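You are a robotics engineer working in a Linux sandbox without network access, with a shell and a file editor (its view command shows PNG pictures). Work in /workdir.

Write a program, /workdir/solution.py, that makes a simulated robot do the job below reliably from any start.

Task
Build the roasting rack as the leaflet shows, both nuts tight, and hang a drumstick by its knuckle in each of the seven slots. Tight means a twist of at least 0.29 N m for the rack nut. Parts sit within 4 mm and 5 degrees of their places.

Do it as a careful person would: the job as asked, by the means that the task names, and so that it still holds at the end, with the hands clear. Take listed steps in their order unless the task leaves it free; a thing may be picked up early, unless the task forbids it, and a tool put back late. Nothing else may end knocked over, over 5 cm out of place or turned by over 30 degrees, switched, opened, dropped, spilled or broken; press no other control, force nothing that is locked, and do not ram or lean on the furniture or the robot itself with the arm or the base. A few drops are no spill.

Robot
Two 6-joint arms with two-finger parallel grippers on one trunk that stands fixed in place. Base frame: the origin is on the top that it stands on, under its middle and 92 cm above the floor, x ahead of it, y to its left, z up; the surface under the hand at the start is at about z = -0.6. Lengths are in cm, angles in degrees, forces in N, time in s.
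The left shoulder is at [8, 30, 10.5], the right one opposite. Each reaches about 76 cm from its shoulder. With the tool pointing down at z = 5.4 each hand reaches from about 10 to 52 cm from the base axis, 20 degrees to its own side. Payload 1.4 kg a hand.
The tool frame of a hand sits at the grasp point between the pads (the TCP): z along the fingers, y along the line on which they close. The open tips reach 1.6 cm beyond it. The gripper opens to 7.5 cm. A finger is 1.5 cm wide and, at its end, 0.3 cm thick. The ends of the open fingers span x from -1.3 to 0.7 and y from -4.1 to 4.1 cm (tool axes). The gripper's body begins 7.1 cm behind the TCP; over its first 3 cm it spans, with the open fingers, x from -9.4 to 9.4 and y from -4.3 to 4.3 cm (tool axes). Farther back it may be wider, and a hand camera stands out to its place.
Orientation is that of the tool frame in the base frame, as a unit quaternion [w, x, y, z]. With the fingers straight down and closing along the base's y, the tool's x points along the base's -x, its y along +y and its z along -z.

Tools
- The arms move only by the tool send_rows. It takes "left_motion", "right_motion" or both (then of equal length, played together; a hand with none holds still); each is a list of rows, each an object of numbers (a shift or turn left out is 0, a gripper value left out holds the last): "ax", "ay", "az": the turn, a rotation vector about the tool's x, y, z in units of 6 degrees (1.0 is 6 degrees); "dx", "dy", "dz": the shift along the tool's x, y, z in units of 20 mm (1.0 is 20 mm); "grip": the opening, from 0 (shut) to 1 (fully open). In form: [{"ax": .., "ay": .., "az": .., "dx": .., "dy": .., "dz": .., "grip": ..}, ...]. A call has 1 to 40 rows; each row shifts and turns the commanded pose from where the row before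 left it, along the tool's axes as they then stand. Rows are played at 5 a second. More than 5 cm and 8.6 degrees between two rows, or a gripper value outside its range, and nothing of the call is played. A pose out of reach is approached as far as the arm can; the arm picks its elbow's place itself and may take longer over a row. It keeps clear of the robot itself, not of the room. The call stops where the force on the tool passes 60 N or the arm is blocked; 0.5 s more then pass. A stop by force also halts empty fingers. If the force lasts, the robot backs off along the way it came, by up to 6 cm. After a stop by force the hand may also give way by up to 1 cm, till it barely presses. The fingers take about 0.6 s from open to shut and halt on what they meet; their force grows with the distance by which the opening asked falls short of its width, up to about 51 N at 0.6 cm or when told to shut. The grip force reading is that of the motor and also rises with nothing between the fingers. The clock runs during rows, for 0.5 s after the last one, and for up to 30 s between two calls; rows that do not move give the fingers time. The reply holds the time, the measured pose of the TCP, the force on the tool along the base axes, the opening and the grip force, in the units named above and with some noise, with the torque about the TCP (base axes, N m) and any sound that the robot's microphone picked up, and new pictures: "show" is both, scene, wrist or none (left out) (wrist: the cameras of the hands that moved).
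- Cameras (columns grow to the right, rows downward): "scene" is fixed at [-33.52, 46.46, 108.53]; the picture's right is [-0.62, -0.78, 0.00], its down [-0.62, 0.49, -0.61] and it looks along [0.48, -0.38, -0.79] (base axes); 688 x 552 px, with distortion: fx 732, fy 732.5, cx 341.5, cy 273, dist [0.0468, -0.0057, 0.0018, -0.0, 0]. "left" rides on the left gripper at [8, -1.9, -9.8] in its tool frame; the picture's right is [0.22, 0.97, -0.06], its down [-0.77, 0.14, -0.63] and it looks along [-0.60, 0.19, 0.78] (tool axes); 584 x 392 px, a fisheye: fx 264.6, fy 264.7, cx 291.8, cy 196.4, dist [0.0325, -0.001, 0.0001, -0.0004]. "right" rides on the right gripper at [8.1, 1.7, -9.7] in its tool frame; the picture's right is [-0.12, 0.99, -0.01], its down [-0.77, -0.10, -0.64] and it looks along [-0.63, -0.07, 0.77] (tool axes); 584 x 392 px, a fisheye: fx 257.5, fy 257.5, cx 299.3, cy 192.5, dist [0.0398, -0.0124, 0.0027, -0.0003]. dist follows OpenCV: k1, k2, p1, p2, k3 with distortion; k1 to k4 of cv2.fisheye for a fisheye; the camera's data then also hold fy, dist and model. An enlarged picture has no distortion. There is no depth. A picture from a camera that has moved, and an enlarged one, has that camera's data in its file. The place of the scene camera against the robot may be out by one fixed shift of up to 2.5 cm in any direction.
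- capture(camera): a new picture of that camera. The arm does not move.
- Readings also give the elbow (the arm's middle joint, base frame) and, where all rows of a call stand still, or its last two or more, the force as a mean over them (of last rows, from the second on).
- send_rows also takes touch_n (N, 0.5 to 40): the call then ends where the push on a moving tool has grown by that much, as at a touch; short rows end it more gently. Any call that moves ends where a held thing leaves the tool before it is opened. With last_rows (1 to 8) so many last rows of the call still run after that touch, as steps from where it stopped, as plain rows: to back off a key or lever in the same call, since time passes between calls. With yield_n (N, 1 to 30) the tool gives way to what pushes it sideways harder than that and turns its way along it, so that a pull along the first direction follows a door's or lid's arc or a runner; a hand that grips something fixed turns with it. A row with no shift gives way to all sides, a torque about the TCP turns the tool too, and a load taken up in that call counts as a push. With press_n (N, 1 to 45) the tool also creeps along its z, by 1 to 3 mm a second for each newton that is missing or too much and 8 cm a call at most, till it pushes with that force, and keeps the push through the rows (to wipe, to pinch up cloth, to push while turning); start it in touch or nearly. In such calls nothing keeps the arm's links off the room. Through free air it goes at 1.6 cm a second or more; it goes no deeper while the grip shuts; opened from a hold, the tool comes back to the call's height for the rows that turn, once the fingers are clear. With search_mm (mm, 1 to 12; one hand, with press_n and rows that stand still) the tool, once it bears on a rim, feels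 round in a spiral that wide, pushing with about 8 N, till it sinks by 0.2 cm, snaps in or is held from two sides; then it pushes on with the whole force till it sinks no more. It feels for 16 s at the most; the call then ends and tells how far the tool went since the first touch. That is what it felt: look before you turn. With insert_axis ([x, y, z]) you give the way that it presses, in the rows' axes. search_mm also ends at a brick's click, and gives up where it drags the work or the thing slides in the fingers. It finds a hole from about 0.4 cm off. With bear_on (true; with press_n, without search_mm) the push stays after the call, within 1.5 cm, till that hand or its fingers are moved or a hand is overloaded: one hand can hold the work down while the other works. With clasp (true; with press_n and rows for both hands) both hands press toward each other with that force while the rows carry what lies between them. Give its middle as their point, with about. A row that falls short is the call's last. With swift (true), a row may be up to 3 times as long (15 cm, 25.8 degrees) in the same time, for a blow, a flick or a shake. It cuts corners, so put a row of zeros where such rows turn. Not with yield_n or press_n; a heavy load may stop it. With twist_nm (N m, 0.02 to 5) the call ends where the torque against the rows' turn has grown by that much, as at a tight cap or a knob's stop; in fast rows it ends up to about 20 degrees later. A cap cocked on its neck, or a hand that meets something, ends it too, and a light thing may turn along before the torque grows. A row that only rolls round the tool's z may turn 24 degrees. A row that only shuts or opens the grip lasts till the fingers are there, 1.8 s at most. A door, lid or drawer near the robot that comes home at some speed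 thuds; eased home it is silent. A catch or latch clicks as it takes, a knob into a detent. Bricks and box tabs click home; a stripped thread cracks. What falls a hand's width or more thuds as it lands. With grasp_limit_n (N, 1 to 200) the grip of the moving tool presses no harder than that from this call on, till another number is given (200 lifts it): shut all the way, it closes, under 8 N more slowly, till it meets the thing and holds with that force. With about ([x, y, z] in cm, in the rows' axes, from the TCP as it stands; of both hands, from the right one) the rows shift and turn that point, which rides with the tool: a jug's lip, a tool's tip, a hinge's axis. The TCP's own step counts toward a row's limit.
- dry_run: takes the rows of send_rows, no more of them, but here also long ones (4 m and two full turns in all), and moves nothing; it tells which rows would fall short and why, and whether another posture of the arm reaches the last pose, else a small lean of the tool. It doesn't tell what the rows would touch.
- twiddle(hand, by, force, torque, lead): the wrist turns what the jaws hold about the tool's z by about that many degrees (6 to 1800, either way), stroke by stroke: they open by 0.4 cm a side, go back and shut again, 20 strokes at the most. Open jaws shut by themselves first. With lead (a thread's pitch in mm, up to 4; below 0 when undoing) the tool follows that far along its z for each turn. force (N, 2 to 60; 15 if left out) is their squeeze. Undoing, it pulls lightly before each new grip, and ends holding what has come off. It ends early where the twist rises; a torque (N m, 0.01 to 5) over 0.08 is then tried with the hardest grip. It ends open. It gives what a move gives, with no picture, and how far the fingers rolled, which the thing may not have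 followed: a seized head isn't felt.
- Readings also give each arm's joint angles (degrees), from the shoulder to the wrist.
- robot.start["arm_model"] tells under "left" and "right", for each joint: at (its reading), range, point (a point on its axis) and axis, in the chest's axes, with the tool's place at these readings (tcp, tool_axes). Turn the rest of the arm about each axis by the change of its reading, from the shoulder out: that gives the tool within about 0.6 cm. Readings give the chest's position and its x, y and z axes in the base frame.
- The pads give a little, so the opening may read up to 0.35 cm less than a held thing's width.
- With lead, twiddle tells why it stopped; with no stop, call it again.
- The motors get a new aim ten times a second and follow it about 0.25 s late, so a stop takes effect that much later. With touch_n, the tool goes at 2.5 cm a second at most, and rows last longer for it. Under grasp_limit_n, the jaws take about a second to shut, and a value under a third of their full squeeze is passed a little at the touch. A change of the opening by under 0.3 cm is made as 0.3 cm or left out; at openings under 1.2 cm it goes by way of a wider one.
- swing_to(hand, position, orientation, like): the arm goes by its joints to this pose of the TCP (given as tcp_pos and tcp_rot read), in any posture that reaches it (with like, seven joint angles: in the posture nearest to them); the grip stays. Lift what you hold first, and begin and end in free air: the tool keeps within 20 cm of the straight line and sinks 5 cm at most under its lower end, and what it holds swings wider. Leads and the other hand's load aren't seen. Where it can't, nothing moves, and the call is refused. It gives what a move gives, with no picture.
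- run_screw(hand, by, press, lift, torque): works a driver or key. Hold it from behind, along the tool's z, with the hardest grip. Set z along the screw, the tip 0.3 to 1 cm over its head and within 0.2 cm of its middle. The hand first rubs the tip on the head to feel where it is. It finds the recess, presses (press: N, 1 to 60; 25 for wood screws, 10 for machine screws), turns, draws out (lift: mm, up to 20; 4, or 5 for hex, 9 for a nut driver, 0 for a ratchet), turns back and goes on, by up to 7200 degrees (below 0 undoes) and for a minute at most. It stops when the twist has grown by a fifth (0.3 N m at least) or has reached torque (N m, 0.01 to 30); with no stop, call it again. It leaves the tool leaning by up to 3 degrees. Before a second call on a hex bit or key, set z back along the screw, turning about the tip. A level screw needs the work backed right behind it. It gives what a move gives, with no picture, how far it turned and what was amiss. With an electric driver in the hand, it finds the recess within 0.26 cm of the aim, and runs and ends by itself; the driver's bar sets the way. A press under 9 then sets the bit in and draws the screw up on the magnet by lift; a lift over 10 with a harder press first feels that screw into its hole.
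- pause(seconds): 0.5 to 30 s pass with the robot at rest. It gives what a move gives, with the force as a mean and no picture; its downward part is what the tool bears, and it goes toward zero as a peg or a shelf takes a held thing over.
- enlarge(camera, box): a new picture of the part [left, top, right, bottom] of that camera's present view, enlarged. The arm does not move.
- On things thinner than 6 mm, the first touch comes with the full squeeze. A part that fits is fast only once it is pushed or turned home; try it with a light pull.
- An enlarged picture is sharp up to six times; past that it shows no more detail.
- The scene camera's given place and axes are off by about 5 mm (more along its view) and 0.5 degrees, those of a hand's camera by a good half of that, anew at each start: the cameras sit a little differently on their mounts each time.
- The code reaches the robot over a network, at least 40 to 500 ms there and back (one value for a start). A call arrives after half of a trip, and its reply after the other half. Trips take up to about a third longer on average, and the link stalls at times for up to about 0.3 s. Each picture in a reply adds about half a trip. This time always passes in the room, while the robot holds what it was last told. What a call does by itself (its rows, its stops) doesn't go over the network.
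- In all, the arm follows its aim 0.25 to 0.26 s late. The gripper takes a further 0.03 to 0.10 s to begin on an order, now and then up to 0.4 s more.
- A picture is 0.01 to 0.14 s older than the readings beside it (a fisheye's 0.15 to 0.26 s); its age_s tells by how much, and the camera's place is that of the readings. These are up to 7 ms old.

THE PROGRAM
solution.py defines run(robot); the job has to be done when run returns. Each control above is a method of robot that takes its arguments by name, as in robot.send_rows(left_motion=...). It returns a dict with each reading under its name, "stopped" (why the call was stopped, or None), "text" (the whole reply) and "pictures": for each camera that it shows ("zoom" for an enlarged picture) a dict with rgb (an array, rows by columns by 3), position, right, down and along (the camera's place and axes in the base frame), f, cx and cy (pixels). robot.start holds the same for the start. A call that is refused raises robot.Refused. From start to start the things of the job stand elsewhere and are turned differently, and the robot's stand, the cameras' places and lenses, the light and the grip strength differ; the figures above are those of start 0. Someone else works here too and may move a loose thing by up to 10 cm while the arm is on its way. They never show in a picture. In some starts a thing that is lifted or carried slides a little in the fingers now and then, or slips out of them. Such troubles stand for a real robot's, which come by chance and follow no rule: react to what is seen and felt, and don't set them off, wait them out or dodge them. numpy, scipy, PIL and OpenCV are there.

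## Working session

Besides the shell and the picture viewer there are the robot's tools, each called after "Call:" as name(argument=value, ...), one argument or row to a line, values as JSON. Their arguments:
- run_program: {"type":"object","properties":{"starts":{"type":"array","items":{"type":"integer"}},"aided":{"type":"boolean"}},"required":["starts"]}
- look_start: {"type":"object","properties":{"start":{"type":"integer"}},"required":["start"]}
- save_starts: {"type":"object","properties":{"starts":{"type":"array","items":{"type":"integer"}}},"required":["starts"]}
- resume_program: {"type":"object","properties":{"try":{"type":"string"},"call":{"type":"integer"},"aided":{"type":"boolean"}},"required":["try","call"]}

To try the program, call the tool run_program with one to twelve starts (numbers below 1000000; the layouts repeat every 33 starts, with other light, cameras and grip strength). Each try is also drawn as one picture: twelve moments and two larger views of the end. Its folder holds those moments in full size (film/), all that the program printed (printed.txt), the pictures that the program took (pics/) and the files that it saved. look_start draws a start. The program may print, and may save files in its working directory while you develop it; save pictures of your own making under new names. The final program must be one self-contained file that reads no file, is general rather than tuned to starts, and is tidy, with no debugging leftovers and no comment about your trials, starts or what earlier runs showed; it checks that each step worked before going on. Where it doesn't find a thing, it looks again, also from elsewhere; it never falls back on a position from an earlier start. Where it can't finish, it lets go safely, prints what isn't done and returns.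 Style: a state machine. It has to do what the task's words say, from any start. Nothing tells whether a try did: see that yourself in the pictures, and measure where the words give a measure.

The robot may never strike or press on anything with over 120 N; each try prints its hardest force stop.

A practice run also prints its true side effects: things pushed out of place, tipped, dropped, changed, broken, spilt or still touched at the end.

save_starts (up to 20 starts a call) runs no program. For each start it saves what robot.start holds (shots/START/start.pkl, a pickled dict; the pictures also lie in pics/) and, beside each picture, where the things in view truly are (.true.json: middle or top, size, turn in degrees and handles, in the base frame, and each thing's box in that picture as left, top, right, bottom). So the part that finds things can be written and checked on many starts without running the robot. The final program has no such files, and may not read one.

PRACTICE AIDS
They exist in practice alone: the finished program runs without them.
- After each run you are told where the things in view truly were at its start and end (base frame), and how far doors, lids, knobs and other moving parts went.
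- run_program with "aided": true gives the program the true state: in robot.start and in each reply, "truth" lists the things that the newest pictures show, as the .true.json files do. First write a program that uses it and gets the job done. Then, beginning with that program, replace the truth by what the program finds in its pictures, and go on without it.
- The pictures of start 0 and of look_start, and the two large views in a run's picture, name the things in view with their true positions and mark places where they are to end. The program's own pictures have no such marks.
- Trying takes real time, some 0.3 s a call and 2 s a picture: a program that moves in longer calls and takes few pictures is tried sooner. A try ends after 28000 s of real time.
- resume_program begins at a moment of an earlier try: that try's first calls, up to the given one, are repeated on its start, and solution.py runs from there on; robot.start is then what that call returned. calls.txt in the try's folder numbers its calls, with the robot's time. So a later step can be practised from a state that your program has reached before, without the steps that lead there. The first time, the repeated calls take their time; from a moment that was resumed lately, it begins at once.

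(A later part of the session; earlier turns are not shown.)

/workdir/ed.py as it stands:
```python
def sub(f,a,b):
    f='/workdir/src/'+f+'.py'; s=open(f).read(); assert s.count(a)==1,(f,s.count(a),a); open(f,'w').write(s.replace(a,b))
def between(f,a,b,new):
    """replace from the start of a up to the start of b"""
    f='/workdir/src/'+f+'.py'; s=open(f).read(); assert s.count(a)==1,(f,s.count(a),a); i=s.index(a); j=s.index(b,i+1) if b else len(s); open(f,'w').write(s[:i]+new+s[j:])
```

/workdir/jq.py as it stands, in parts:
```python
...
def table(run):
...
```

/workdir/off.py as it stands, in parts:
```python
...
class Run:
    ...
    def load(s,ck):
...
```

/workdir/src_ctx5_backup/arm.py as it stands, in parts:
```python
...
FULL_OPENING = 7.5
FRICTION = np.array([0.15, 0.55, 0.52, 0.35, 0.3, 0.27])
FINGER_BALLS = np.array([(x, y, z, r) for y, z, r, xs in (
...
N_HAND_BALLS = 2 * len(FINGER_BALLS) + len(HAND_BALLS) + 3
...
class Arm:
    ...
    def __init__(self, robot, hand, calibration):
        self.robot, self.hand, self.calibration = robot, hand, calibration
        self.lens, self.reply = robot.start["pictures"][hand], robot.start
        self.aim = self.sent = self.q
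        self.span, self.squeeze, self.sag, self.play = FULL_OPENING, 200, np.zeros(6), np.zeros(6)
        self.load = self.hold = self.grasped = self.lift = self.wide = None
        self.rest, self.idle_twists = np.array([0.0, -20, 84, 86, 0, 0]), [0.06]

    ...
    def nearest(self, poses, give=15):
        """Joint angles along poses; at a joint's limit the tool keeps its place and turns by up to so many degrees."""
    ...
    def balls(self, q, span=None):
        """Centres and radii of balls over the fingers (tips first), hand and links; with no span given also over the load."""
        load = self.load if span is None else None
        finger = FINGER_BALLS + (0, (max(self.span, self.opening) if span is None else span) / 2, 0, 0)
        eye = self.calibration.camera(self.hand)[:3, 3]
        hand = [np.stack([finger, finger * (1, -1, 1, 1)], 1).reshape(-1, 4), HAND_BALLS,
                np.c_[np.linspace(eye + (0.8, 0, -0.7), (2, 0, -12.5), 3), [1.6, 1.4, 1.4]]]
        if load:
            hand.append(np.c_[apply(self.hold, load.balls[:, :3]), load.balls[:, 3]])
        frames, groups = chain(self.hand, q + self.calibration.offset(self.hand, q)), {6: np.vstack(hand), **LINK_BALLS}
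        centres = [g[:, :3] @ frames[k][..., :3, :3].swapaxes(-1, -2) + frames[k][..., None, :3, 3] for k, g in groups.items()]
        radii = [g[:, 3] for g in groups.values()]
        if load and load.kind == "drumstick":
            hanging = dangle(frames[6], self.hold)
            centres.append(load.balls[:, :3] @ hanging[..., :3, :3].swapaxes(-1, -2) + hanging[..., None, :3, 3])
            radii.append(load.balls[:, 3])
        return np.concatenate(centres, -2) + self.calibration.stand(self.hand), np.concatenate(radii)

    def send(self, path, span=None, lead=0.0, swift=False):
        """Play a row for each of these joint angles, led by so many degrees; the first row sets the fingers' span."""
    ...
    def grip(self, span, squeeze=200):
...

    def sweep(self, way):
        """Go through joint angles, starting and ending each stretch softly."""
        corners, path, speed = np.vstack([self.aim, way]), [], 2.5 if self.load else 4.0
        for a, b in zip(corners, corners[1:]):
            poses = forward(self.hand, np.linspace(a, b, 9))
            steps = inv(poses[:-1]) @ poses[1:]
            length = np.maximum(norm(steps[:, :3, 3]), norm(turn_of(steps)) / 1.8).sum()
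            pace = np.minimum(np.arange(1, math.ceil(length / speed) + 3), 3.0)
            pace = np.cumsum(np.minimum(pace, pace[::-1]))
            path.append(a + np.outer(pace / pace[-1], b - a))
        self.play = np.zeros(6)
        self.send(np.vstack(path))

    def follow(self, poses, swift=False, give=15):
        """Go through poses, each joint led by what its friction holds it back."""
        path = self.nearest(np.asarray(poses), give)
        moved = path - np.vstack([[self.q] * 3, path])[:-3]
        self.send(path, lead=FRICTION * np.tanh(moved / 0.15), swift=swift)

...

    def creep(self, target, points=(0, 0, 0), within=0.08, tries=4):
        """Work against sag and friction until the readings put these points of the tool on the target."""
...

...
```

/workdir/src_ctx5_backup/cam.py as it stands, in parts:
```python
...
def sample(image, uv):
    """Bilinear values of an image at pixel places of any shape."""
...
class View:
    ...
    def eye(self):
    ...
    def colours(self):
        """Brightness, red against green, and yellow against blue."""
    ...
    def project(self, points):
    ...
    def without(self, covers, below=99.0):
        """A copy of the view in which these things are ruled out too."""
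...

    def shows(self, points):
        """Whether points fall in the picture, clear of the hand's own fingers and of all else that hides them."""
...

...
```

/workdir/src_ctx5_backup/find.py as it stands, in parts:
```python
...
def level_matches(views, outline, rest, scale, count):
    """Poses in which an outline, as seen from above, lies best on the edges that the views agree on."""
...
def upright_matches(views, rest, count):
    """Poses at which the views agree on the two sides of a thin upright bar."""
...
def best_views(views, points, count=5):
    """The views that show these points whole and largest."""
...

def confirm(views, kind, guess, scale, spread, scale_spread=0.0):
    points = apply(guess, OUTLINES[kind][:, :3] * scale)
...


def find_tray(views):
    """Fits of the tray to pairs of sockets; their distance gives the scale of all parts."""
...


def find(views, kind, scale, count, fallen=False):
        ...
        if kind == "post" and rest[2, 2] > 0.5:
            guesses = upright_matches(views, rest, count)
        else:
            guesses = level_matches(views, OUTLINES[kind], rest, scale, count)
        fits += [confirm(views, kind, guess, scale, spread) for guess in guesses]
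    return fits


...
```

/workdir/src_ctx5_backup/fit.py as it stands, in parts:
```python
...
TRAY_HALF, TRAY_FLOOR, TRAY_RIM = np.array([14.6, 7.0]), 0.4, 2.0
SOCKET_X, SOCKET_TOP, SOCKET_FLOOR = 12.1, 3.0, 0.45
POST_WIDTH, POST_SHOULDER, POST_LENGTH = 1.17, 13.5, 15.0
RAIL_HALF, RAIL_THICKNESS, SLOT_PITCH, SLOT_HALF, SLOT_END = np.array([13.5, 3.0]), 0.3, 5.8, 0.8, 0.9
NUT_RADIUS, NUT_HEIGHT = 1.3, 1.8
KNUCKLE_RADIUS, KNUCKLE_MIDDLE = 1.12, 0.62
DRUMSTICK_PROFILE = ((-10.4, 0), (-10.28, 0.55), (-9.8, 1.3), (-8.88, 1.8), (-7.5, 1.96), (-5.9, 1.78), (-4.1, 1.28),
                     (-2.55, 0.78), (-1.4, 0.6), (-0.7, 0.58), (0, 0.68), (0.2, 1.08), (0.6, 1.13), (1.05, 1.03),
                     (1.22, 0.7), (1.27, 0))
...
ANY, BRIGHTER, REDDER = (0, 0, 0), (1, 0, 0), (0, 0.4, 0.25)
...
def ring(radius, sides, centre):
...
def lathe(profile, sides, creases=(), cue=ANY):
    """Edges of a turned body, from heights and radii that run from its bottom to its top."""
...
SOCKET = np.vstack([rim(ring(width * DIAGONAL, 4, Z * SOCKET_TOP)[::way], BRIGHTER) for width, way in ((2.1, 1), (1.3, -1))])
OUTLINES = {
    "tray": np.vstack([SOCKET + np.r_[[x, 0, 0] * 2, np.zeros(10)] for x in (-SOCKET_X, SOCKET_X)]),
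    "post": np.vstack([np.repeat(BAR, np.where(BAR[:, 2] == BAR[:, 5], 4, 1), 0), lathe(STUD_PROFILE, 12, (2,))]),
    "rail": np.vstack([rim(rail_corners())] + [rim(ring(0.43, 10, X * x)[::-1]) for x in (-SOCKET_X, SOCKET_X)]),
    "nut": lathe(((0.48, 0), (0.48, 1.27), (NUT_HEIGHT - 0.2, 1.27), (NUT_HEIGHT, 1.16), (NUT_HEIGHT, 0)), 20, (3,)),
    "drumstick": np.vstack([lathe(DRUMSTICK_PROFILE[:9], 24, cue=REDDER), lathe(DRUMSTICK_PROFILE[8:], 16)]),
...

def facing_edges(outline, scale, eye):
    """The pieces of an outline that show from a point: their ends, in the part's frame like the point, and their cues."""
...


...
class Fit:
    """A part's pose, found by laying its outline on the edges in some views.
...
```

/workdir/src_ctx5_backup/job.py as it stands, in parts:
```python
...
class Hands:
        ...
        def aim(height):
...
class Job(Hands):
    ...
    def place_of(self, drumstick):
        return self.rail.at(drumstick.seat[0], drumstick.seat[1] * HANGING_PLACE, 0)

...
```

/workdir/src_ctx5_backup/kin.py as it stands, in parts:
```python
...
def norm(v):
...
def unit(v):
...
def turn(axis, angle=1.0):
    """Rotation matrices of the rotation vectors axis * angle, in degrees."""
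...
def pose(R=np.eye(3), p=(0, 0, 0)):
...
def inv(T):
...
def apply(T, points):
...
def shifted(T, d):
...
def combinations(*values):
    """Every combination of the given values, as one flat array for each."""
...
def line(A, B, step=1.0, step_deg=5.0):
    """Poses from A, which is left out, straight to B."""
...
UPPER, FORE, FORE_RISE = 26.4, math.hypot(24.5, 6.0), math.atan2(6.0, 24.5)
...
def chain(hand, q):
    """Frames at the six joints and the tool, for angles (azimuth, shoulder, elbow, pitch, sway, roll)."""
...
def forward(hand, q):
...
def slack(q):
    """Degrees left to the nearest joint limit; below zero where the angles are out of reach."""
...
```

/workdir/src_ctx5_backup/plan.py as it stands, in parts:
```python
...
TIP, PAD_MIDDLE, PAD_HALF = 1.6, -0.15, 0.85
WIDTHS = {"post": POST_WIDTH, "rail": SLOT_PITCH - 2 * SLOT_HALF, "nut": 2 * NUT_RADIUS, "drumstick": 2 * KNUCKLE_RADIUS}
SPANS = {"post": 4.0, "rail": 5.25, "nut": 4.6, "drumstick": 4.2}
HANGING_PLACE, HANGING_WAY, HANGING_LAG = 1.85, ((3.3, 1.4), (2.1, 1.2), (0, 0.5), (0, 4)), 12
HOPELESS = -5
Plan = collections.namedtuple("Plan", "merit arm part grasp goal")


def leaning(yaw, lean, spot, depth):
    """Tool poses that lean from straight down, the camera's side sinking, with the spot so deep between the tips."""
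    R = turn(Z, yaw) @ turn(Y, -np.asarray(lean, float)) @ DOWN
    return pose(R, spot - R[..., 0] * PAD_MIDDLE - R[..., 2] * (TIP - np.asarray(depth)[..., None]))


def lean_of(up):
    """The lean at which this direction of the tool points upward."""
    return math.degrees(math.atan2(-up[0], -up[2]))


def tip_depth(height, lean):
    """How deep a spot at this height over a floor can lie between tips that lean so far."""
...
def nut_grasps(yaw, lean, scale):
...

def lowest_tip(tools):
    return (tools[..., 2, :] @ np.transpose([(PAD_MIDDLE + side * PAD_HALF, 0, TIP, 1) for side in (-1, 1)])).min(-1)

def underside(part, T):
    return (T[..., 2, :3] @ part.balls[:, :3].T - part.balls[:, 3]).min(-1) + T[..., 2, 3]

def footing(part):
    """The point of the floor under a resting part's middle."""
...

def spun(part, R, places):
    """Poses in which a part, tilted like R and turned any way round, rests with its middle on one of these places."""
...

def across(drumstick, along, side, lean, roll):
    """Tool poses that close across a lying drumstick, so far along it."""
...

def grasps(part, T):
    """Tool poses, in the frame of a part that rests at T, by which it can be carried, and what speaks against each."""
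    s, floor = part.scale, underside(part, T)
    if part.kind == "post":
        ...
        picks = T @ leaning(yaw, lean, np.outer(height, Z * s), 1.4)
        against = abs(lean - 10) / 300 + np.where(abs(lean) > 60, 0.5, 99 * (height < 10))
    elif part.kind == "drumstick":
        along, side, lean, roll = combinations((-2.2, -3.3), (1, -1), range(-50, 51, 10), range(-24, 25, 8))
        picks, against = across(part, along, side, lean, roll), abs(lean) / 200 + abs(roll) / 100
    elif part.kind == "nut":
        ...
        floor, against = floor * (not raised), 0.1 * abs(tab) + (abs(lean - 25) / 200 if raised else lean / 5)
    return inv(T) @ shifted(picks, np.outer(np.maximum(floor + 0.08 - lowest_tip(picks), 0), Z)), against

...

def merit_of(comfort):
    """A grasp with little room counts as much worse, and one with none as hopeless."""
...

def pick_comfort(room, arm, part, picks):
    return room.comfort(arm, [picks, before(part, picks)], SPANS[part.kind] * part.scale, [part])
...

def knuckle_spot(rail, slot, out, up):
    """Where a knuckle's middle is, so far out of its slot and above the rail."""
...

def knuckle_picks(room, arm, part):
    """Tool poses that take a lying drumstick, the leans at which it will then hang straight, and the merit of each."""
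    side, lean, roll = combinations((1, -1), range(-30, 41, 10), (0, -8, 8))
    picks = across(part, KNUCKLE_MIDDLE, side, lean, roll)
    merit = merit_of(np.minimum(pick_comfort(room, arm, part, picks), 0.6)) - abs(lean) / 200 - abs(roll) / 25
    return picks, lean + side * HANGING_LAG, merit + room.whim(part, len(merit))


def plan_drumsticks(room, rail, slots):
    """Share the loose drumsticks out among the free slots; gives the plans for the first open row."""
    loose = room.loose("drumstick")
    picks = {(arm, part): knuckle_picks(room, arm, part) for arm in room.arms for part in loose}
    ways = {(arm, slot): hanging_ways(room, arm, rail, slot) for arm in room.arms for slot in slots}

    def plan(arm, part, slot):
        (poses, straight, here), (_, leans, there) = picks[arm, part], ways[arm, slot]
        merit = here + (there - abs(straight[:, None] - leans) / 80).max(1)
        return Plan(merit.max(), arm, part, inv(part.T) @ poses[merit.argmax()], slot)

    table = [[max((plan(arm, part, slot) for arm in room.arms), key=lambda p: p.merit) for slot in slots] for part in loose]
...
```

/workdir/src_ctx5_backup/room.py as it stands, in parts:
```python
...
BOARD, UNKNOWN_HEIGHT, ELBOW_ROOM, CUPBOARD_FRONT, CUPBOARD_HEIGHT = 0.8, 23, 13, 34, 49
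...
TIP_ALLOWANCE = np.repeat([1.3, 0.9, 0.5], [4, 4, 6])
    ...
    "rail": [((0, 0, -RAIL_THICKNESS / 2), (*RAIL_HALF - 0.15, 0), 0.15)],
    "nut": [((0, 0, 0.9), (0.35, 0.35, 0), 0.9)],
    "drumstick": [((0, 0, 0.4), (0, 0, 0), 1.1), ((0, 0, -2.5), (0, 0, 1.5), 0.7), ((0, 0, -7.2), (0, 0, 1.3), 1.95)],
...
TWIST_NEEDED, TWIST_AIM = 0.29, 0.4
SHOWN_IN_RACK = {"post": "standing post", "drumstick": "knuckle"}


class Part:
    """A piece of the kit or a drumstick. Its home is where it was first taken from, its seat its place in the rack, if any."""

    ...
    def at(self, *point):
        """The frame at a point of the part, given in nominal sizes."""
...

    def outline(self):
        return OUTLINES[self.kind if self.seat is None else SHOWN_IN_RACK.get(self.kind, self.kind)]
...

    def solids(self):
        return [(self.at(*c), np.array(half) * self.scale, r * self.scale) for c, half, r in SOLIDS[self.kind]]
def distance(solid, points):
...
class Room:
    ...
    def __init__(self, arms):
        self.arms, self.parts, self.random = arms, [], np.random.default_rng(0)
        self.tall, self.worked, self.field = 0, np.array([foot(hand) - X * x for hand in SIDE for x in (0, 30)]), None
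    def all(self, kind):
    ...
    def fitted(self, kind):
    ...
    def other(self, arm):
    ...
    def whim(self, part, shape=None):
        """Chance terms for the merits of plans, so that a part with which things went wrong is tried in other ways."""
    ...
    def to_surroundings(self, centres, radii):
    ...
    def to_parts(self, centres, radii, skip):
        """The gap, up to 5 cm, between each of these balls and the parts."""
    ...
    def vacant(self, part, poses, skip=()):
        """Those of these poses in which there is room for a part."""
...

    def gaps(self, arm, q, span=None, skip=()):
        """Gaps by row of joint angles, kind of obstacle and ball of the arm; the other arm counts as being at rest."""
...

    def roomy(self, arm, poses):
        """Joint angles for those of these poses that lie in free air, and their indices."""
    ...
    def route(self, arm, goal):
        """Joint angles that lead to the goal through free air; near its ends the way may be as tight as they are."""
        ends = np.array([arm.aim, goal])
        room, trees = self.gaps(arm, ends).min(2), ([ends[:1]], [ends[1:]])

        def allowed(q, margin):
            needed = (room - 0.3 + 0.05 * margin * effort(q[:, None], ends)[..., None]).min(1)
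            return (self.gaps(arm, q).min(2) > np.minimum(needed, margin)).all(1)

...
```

```bash
cd /workdir && cat > /tmp/e.py <<'E'
from ed import *
# ---- shapes
sub('fit','SOCKET_FLOOR = 12.1, 3.0, 0.45','SOCKET_FLOOR = 12.1, 3.0, 0.4')
sub('fit','1.17, 13.5, 15.0','1.2, 13.5, 15.1')
sub('fit','NUT_HEIGHT = 1.3, 1.8','NUT_HEIGHT = 1.3, 1.7')
sub('fit','''    "nut": lathe(((0.48, 0), (0.48, 1.27), (NUT_HEIGHT - 0.2, 1.27), (NUT_HEIGHT, 1.16), (NUT_HEIGHT, 0)), 20, (3,)),''',
 '''    "nut": KNOB[(KNOB[:, 2] > 0) | (KNOB[:, 5] == 0)],''')
sub('fit','''OUTLINES = {
''','''KNOB = lathe(((0, 0), (0, 0.76), (0.5, 1.26), (NUT_HEIGHT - 0.15, 1.26), (NUT_HEIGHT, 1.16), (NUT_HEIGHT, 0)), 20, (2, 4))
MEAT = np.array([row for row in lathe(DRUMSTICK_PROFILE[:9], 12) if row[2] != row[5]])
OUTLINES = {
''')
sub('fit','''def facing_edges(''','''def corners_of(shape, T, scale):
    return apply(T, OUTLINES[shape][:, :3] * scale)


def facing_edges(''')
# ---- views
sub('cam','''    def shows(self, points):''','''    def carried(self, tool):
        """A copy of the view as if the hand had stood at another pose; it holds for what rides with the hand."""
        view = copy.copy(self)
        view.T, view.tool = tool @ inv(self.tool) @ self.T, tool
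        return view

    def shows(self, points):''')
# ---- find
between('find','def confirm(','def find_tray','''def confirm(views, shape, guess, scale, spread, scale_spread=0.0):
    points = corners_of(shape, guess, scale)
    return Fit(OUTLINES[shape], best_views(views, points), guess, scale, pose(p=points.mean(0)), spread, scale_spread)


''')
sub('find','''            guesses = upright_matches(views, rest, count)
        else:
            guesses = level_matches(views, OUTLINES[kind], rest, scale, count)
        fits += [confirm(views, kind, guess, scale, spread) for guess in guesses]
    return fits
''','''            shape, guesses = "standing post", upright_matches(views, rest, count)
        else:
            shape, guesses = kind, level_matches(views, OUTLINES[kind], rest, scale, count)
        fits += [confirm(views, shape, guess, scale, spread) for guess in guesses]
    return fits


def swung(view, pivot, scale):
    """The pose, about its knuckle between the pads, in which a drumstick's meat covers most of what is redder than bone."""
    swing, tilt = combinations(range(-80, 121, 4), range(-24, 25, 3))
    poses = pivot @ pose(turn(Y, swing) @ turn(X, 180 + tilt)) @ pose(p=-KNUCKLE_MIDDLE * scale * Z)
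    points, normals = (v @ poses[:, :3, :3].swapaxes(1, 2) for v in ((MEAT[:, :3] + MEAT[:, 3:6]) * scale / 2, MEAT[:, 6:9]))
    points += poses[:, None, :3, 3]
    areas = np.maximum((normals * (view.eye - points)).sum(-1), 0) * norm(MEAT[:, 3:5]) / norm(view.eye - points) ** 3
    areas *= view.without([apply(pivot, np.vstack([ring(1.0, 8, Z * z) for z in (-0.5, 0.5)]))]).shows(points)
    meat, bone = (sample(view.colours() @ np.float32(REDDER), view.project(p)) for p in (points, apply(pivot, ring(0.4, 9, 0))))
    return poses[(areas * np.clip((meat - np.median(bone) - 0.13) / 0.06, -1, 1)).sum(1).argmax()]
''')
# ---- arm
sub('arm','''FRICTION = np.array([0.15, 0.55, 0.52, 0.35, 0.3, 0.27])''','''FRICTION, STIFFNESS = np.array([0.15, 0.55, 0.52, 0.35, 0.3, 0.27]), np.array([80, 80, 75, 10, 10, 10])''')
sub('arm','self.load = self.hold = self.grasped = self.lift = self.wide = None','self.load = self.by = self.hold = self.grasped = self.lift = self.wide = None')
sub('arm','if load and load.kind == "drumstick":','if load and self.by == "knuckle":')
between('arm','    def sweep(','        """Go through joint angles, starting','''    def pinch(self, squeeze):
        """Shut the fingers lightly. They keep the force of their first touch, so it may take some goes from close by."""
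        self.grip(0, 1)
        for gap in (0.38, 0.35, 0.41) * 3:
            if self.grip_force > squeeze + 1.4:
                self.grip(self.opening + gap, 1)
                self.grip(0, 1)
        self.squeeze = squeeze

    def sweep(self, way):
''')
between('arm','    def follow(','    def creep(','''    def follow(self, poses, swift=False, give=15, press=0.0):
        """Go through poses, each joint led by what its friction holds it back.

        To press, the joints are led so that the tool would sink by so many cm and pushes straight down where it can't."""
        path = self.nearest(np.asarray(poses), give)
        moved = path - np.vstack([[self.q] * 3, path])[:-3]
        rise = (forward(self.hand, path[:, None] + np.eye(6) / 2) - forward(self.hand, path[:, None] - np.eye(6) / 2))[..., 2, 3]
        bearing = rise / STIFFNESS * (-press / (rise ** 2 / STIFFNESS).sum(1))[:, None]
        self.send(path, lead=FRICTION * np.tanh(moved / 0.15) + bearing, swift=swift)

    def slide(self, target, step=1.0, give=15):
        self.follow(line(self.tool(self.aim), target, step), give=give)

    def bear(self, target, press):
        self.slide(target, 0.2)
        self.follow([target] * 4, press=press * np.arange(1, 5) / 4)

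    def circle(self, centre, radius, press):
        self.follow(shifted(centre, [*ring(radius, 10, 0)[np.arange(11) % 10], (0, 0, 0)]), press=press)

''')
# ---- room
sub('room','''SHOWN_IN_RACK = {"post": "standing post", "drumstick": "knuckle"}
''','')
sub('room','"nut": [((0, 0, 0.9), (0.35, 0.35, 0), 0.9)]','"nut": [((0, 0, 0.85), (0.4, 0.4, 0), 0.85)]')
sub('room','where it was first taken from','where it was last taken from')
between('room','    def outline(self):','    def solids','''    def shape(self):
        """The name of the outline that shows where the part rests."""
        if self.kind == "post" and self.T[2, 2] > 0.5:
            return "standing post"
        return "knuckle" if self.kind == "drumstick" and self.seat else self.kind

    def corners(self):
        return corners_of(self.shape(), self.T, self.scale)

''')
sub('room','self.arms, self.parts, self.random = arms, [], np.random.default_rng(0)','self.arms, self.parts, self.missing, self.random = arms, [], [], np.random.default_rng(0)')
between('room','    def gaps(','    def roomy','''    def gaps(self, arm, q, span=None, skip=(), beside=None):
        """Gaps by row of joint angles, kind of obstacle and ball of the arm.

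        The other arm is at rest, or at all the angles given beside. A missing post or rack may stand anywhere."""
        other, frames, (centres, radii) = self.other(arm), chain(arm.hand, q), arm.balls(q, span)
        others, sizes = other.balls(other.rest[None] if beside is None else beside, FULL_OPENING)
        apart = spatial.distance.cdist(centres.reshape(-1, 3), others.reshape(-1, 3)) - np.tile(sizes, len(others))
        from_upper = (centres - frames[1][:, None, :3, 3]) @ frames[1][:, :3, :3]
        from_upper[..., 2] -= np.clip(from_upper[..., 2], 0, UPPER)
        wrist_out = ((frames[5] - frames[0])[:, :3, 3] * frames[0][:, :3, 0]).sum(1)
        floor = POST_LENGTH + 2 if any(p.kind in ("post", "tray") for p in self.missing) else BOARD
        return np.stack([self.to_parts(centres, radii, [arm.load, *skip]), self.to_surroundings(centres, radii),
                         centres[..., 2] - floor - radii, apart.min(1).reshape(len(q), -1) - radii - 1,
                         np.where(np.arange(len(radii)) < N_HAND_BALLS, norm(from_upper) - radii - 6, wrist_out[:, None] - 2)], 1)

    def clearance(self, arm, q):
        return self.gaps(arm, q).min((1, 2))

    def comfort(self, arm, stages, span, skip, beside=None):
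        """From 0 (barely) to 1 (easily), or below 0: how well the arm can take each choice of pose in all its stages."""
        angles = [arm.angles(poses) for poses in stages]
        comfort = np.minimum(np.min([slack(q) for q in angles], 0) / 12, 1)
        for q in angles:
            live = comfort > 0
            if live.any():
                gaps = self.gaps(arm, q[live], span, skip, beside).min(1)
                gaps[:, :len(TIP_ALLOWANCE)] += TIP_ALLOWANCE
                comfort[live] = np.minimum(comfort[live], gaps.min(1) / 1.5)
        return comfort

''')
sub('room','''        ends = np.array([arm.aim, goal])
        room, trees = self.gaps(arm, ends).min(2), ([ends[:1]], [ends[1:]])''','''        ends, beside = np.array([arm.aim, goal]), self.other(arm).aim[None]
        room, trees = self.gaps(arm, ends, beside=beside).min(2), ([ends[:1]], [ends[1:]])''')
sub('room','return (self.gaps(arm, q).min(2) >','return (self.gaps(arm, q, beside=beside).min(2) >')
# ---- plan
between('plan','WIDTHS = ','HANGING_PLACE','''WIDTHS = {"post": POST_WIDTH, "rail": SLOT_PITCH - 2 * SLOT_HALF, "nut": 2 * NUT_RADIUS, "knuckle": 2 * KNUCKLE_RADIUS, "drumstick": 3.9}
SPANS, BRACING_SPAN = {"post": 4.0, "rail": 5.25, "nut": 4.6, "knuckle": 4.2, "drumstick": 5.5}, 1.1
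''')
sub('plan','''Plan = collections.namedtuple("Plan", "merit arm part grasp goal")
''','''Plan = collections.namedtuple("Plan", "merit arm part grasp goal")
Turning = collections.namedtuple("Turning", "merit grasp high low brace")


def best(choices):
    return max(choices, key=lambda choice: choice.merit)


def share_out(table, urgency=1):
    """One plan from each row and column of a table, such that their merits add up best."""
    merits = np.multiply([[plan.merit for plan in row] for row in table], urgency)
    return [table[i][j] for i, j in zip(*optimize.linear_sum_assignment(merits, maximize=True))]
''')
sub('plan','''def tip_depth(''','''def plumb(yaw, up):
    """A tool pose with this yaw in which this direction of the tool points upward."""
    tool = leaning(yaw, lean_of(up), np.zeros(3), 0.0)
    return pose(turn(unit(np.cross(tool[:3, 1], Z)), math.degrees(math.asin(up[1])))) @ tool


def tip_depth(''')
between('plan','def lowest_tip','def underside','''def lowest_tip(tools, span):
    x, y = combinations((PAD_MIDDLE - PAD_HALF, PAD_MIDDLE + PAD_HALF), (-span / 2, span / 2))
    return (tools[..., 2, :2] @ (x, y)).min(-1) + tools[..., 2, 2:] @ (TIP, 1)


''')
between('plan','def spun(','def across','''def spun(part, R, places, step=30):
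    """Poses in which a part, tilted like R and turned any way round, rests with its middle on one of these places."""
    poses = pose(turn(Z, range(0, 360, step)) @ R) @ pose(p=-part.balls[:, :3].mean(0))
    return np.concatenate([shifted(poses, place - np.outer(underside(part, poses), Z)) for place in places])


def stopovers(room, part, tray):
    """Free poses in which a part can be set down to be taken anew; a nut that has tipped gets nearer to upright."""
    if part.kind == "rail":
        yaw, x, along = combinations([*range(45, 136, 15), *range(-135, -44, 15)], (-3, 0, 3), (-3, 0, 3))
        across_tray = pose(turn(Z, yaw), np.outer(x, X)) @ pose(p=np.outer(along, X))
        return room.vacant(part, tray.at(0, 0, TRAY_RIM + RAIL_THICKNESS) @ across_tray, [tray])
    places = [footing(part, T) for T in [part.T] + [p.home for p in room.fitted(part.kind)]]
    if part.kind == "drumstick":
        return room.vacant(part, spun(part, part.T[:3, :3], [*places, *ring(5, 4, places[0])], 45))
    R = turn(Y, 90 * (part.T[2, 2] < -0.5)) if part.kind == "nut" else part.T[:3, :3]
    return room.vacant(part, spun(part, R, [*places, tray.at(0, 0, TRAY_FLOOR)[:3, 3]]))


''')
between('plan','def footing(','def spun','''def footing(part, T):
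    """The point of the floor under the middle of a part that rests at T."""
    return np.r_[apply(T, part.balls[:, :3].mean(0))[:2], underside(part, T)]


''')
sub('plan','''def grasps(part, T):
    """Tool poses, in the frame of a part that rests at T, by which it can be carried, and what speaks against each."""
    s, floor = part.scale, underside(part, T)''','''def grasps(part):
    """Tool poses, in the frame of a resting part, by which it can be carried, and what speaks against each."""
    T, s, floor = part.T, part.scale, underside(part, part.T)''')
sub('plan','against = abs(lean - 10) / 300 + np.where(abs(lean) > 60, 0.5, 99 * (height < 10))','against = abs(lean - 10) / 300 + 0.7 * (abs(lean) > 40) + 99 * ((abs(lean) <= 60) & (height < 10))')
sub('plan','''        along, side, lean, roll = combinations((-2.2, -3.3), (1, -1), range(-50, 51, 10), range(-24, 25, 8))
        picks, against = across(part, along, side, lean, roll), abs(lean) / 200 + abs(roll) / 100''','''        side, lean, roll = combinations((1, -1), range(-50, 51, 10), range(-24, 25, 8))
        picks, against = across(part, -7.0, side, lean, roll), abs(lean) / 200 + abs(roll) / 100''')
between('plan','    return inv(T) @ shifted(picks, np.outer(np.maximum(floor','def merit_of','''    return inv(T) @ shifted(picks, np.outer(np.maximum(floor + 0.08 - lowest_tip(picks, WIDTHS[part.kind]), 0), Z)), against


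def before(part, picks, share=1.0):
    """Where the hand stands just before it closes in, or this share of the way there."""
    return shifted(picks, share * (-6 * picks[..., :3, 2] if part.kind == "post" else 4.5 * Z))


def raising(drumstick):
    """The shifts of the knuckle with which a lying drumstick is raised about its thick end, and then lifted."""
    T, radius = drumstick.T, (8.4 + KNUCKLE_MIDDLE) * drumstick.scale
    arc = np.linspace(min(math.asin(max(T[2, 2], 0)), 1.0), 1.05, 11)
    rises = radius * (np.outer(np.cos(arc), unit(T[:3, 2] * (1, 1, 0))) + np.outer(np.sin(arc), Z))
    return np.vstack([rises, rises[-1] + np.outer(np.arange(1, 6), Z * drumstick.scale)]) - rises[0]


''')
between('plan','def pick_comfort','def knuckle_spot','''def pick_comfort(room, arm, part, picks, by, then=()):
    stages = [before(part, picks, share) for share in (0, 1, 0.33, 0.67)] + [shifted(picks, shift) for shift in then]
    return room.comfort(arm, stages, SPANS[by] * part.scale, [part])


def plan_carry(room, arm, part, goals, rise, worth=0.0):
    """The grasp and the goal that suit best for setting a part down from so far above."""
    if arm.load:
        holds, against, comfort = inv(arm.hold)[None], np.zeros(1), np.ones(1)
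    else:
        holds, against = grasps(part)
        holds, against = holds[against < 9], against[against < 9]
        comfort = pick_comfort(room, arm, part, part.T @ holds, part.kind)
    comfort = np.repeat(comfort[:, None], len(goals), 1)
    live = np.nonzero(comfort > 0)
    ends = goals[live[1]] @ holds[live[0]]
    comfort[live] = np.minimum(comfort[live], room.comfort(arm, [ends, shifted(ends, rise * Z)], WIDTHS[part.kind] + 1, [part]))
    merit = merit_of(comfort) + worth - (against + room.whim(part, len(holds)))[:, None]
    k, goal = np.unravel_index(merit.argmax(), merit.shape)
    return Plan(merit.max(), arm, part, holds[k], goals[goal])


def stroke(room, arm, seat, grasp, skip):
    """The widest range of turns about a nut's axis, highest first, that the arm can make with this grasp."""
    yaws, run, longest = np.arange(0, -720, -10), [], []
    poses = seat @ pose(turn(Z, yaws[:36])) @ grasp
    comfort = room.comfort(arm, [shifted(poses, Z * rise) for rise in (0.3, 1.0)], SPANS["nut"], skip)
    for yaw, free in zip(yaws, np.tile(comfort > 0.15, 2)):
        run = run + [yaw] if free else []
        longest = max(longest, run, key=len)
    return (longest[0], longest[-1]) if longest else (0, 0)


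def bracing(room, helper, rail, x, beside):
    """A pose, in the rail's frame, in which a hand bears on the rail away from the nut at x and from the arm beside it."""
    along, yaw, lean = combinations(-np.sign(x) * SLOT_PITCH * np.array([0.25, 0.75, 1.25]), range(0, 360, 30), range(-20, 61, 10))
    braces = leaning(yaw, lean, np.outer(along, X * rail.scale), tip_depth(0, lean))
    comfort = room.comfort(helper, [shifted(rail.T @ braces, Z * rise) for rise in (0.5, 3)], BRACING_SPAN, [], beside)
    merit = merit_of(np.minimum(comfort, 0.6)) + abs(along) / 40 - abs(lean - 10) / 200
    return braces[merit.argmax()] if merit.max() > -0.2 else None


def turnings(room, arm, rail, x):
    """The ways in which an arm can turn a nut at this end of the rail, if it can be with the other hand bracing the rack."""
    seat, skip, ways = rail.at(x, 0, 0), [nut for nut in room.all("nut") if nut.seat == x], []
    for lean in range(5, 36, 5):
        grasp = nut_grasps(0, lean, rail.scale)
        top, bottom = stroke(room, arm, seat, grasp, skip)
        for high, low in {(top, bottom), (top, max(top - 110, bottom)), (min(bottom + 110, top), bottom)}:
            poses = seat @ pose(turn(Z, np.linspace(high, low, 6)), 0.5 * Z) @ grasp
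            brace = bracing(room, room.other(arm), rail, x, arm.angles(poses)) if high - low > 40 else None
            merit = merit_of(min((high - low - 40) / 100, 0.5)) + min(high - low, 170) / 250 - abs(lean - 15) / 100
            ways.append(Turning(merit + 0.5 * (brace is not None), grasp, high, low, brace))
    return ways


def plan_nut(room, arm, nut, ways):
    """How an arm would take a nut; the goal is the way in which it would turn it."""
    def plan(way):
        if arm.load or nut.seat:
            return Plan(way.merit + room.whim(nut), arm, nut, None, way)
        turns = pose(turn(Z, np.arange(0, 360, 15))) @ way.grasp
        comfort = pick_comfort(room, arm, nut, nut.T @ turns, "nut") if nut.T[2, 2] > 0.5 else np.full(len(turns), 10 * nut.T[2, 2] - 10)
        comfort += 0.1 * np.maximum(np.minimum(np.roll(comfort, 2), np.roll(comfort, -2)), 0)
        return Plan(way.merit + merit_of(min(comfort.max(), 0.6)) + room.whim(nut), arm, nut, turns[comfort.argmax()], way)

    return best(map(plan, ways))


''')
sub('plan','''def turnings(room, arm, rail, x):
    """The ways in which an arm can turn a nut at this end of the rail, if it can be with the other hand bracing the rack."""
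    seat, skip, ways = rail.at(x, 0, 0), [nut for nut in room.all("nut") if nut.seat == x], []
    for lean in range(5, 36, 5):
        grasp = nut_grasps(0, lean, rail.scale)
        top, bottom = stroke(room, arm, seat, grasp, skip)
        for high, low in {(top, bottom), (top, max(top - 110, bottom)), (min(bottom + 110, top), bottom)}:
            poses = seat @ pose(turn(Z, np.linspace(high, low, 6)), 0.5 * Z) @ grasp
            brace = bracing(room, room.other(arm), rail, x, arm.angles(poses)) if high - low > 40 else None
            merit = merit_of(min((high - low - 40) / 100, 0.5)) + min(high - low, 170) / 250 - abs(lean - 15) / 100
            ways.append(Turning(merit + 0.5 * (brace is not None), grasp, high, low, brace))
    return ways
''','''def turning(room, arm, rail, x, lean):
    """How an arm can turn a nut at this end of the rail with this lean, if possible while the other hand braces the rack."""
    seat, grasp, ways = rail.at(x, 0, 0), nut_grasps(0, lean, rail.scale), []
    top, bottom = stroke(room, arm, seat, grasp, [nut for nut in room.all("nut") if nut.seat == x])
    for high, low in {(top, bottom), (top, max(top - 110, bottom)), (min(bottom + 110, top), bottom)}:
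        poses = seat @ pose(turn(Z, np.linspace(high, low, 6)), 0.5 * Z) @ grasp
        brace = bracing(room, room.other(arm), rail, x, arm.angles(poses)) if high - low > 40 else None
        merit = merit_of(min((high - low - 40) / 100, 0.5)) + min(high - low, 170) / 250 - abs(lean - 15) / 100
        ways.append(Turning(merit + 0.5 * (brace is not None), grasp, high, low, brace))
    return best(ways)
''')
between('plan','def knuckle_picks',None,'''def knuckle_picks(room, arm, part):
    """Tool poses that take a lying drumstick, the leans at which it will then hang straight, and the merit of each."""
    side, lean, roll = combinations((1, -1), range(-30, 41, 10), (0, -8, 8))
    picks = across(part, KNUCKLE_MIDDLE, side, lean, roll)
    comfort = pick_comfort(room, arm, part, picks, "knuckle", raising(part)[6::3])
    merit = merit_of(np.minimum(comfort, 0.6)) - abs(lean) / 200 - abs(roll) / 25
    return picks, lean + side * HANGING_LAG, merit + room.whim(part, len(merit))


def plan_drumstick(room, part, slots, ways):
    """For each slot, the best plan to hang this drumstick there; the hanging ways are given by arm and slot."""
    def plan(arm, slot):
        (poses, straight, here), (_, leans, there) = picks[arm], ways[arm, slot]
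        merit = here + (there - abs(straight[:, None] - leans) / 80).max(1)
        return Plan(merit.max(), arm, part, inv(part.T) @ poses[merit.argmax()], slot)

    picks = {arm: knuckle_picks(room, arm, part) for arm in room.arms}
    return [best(plan(arm, slot) for arm in room.arms) for slot in slots]
''')
E
python /tmp/e.py
```

```text
(no output)
```

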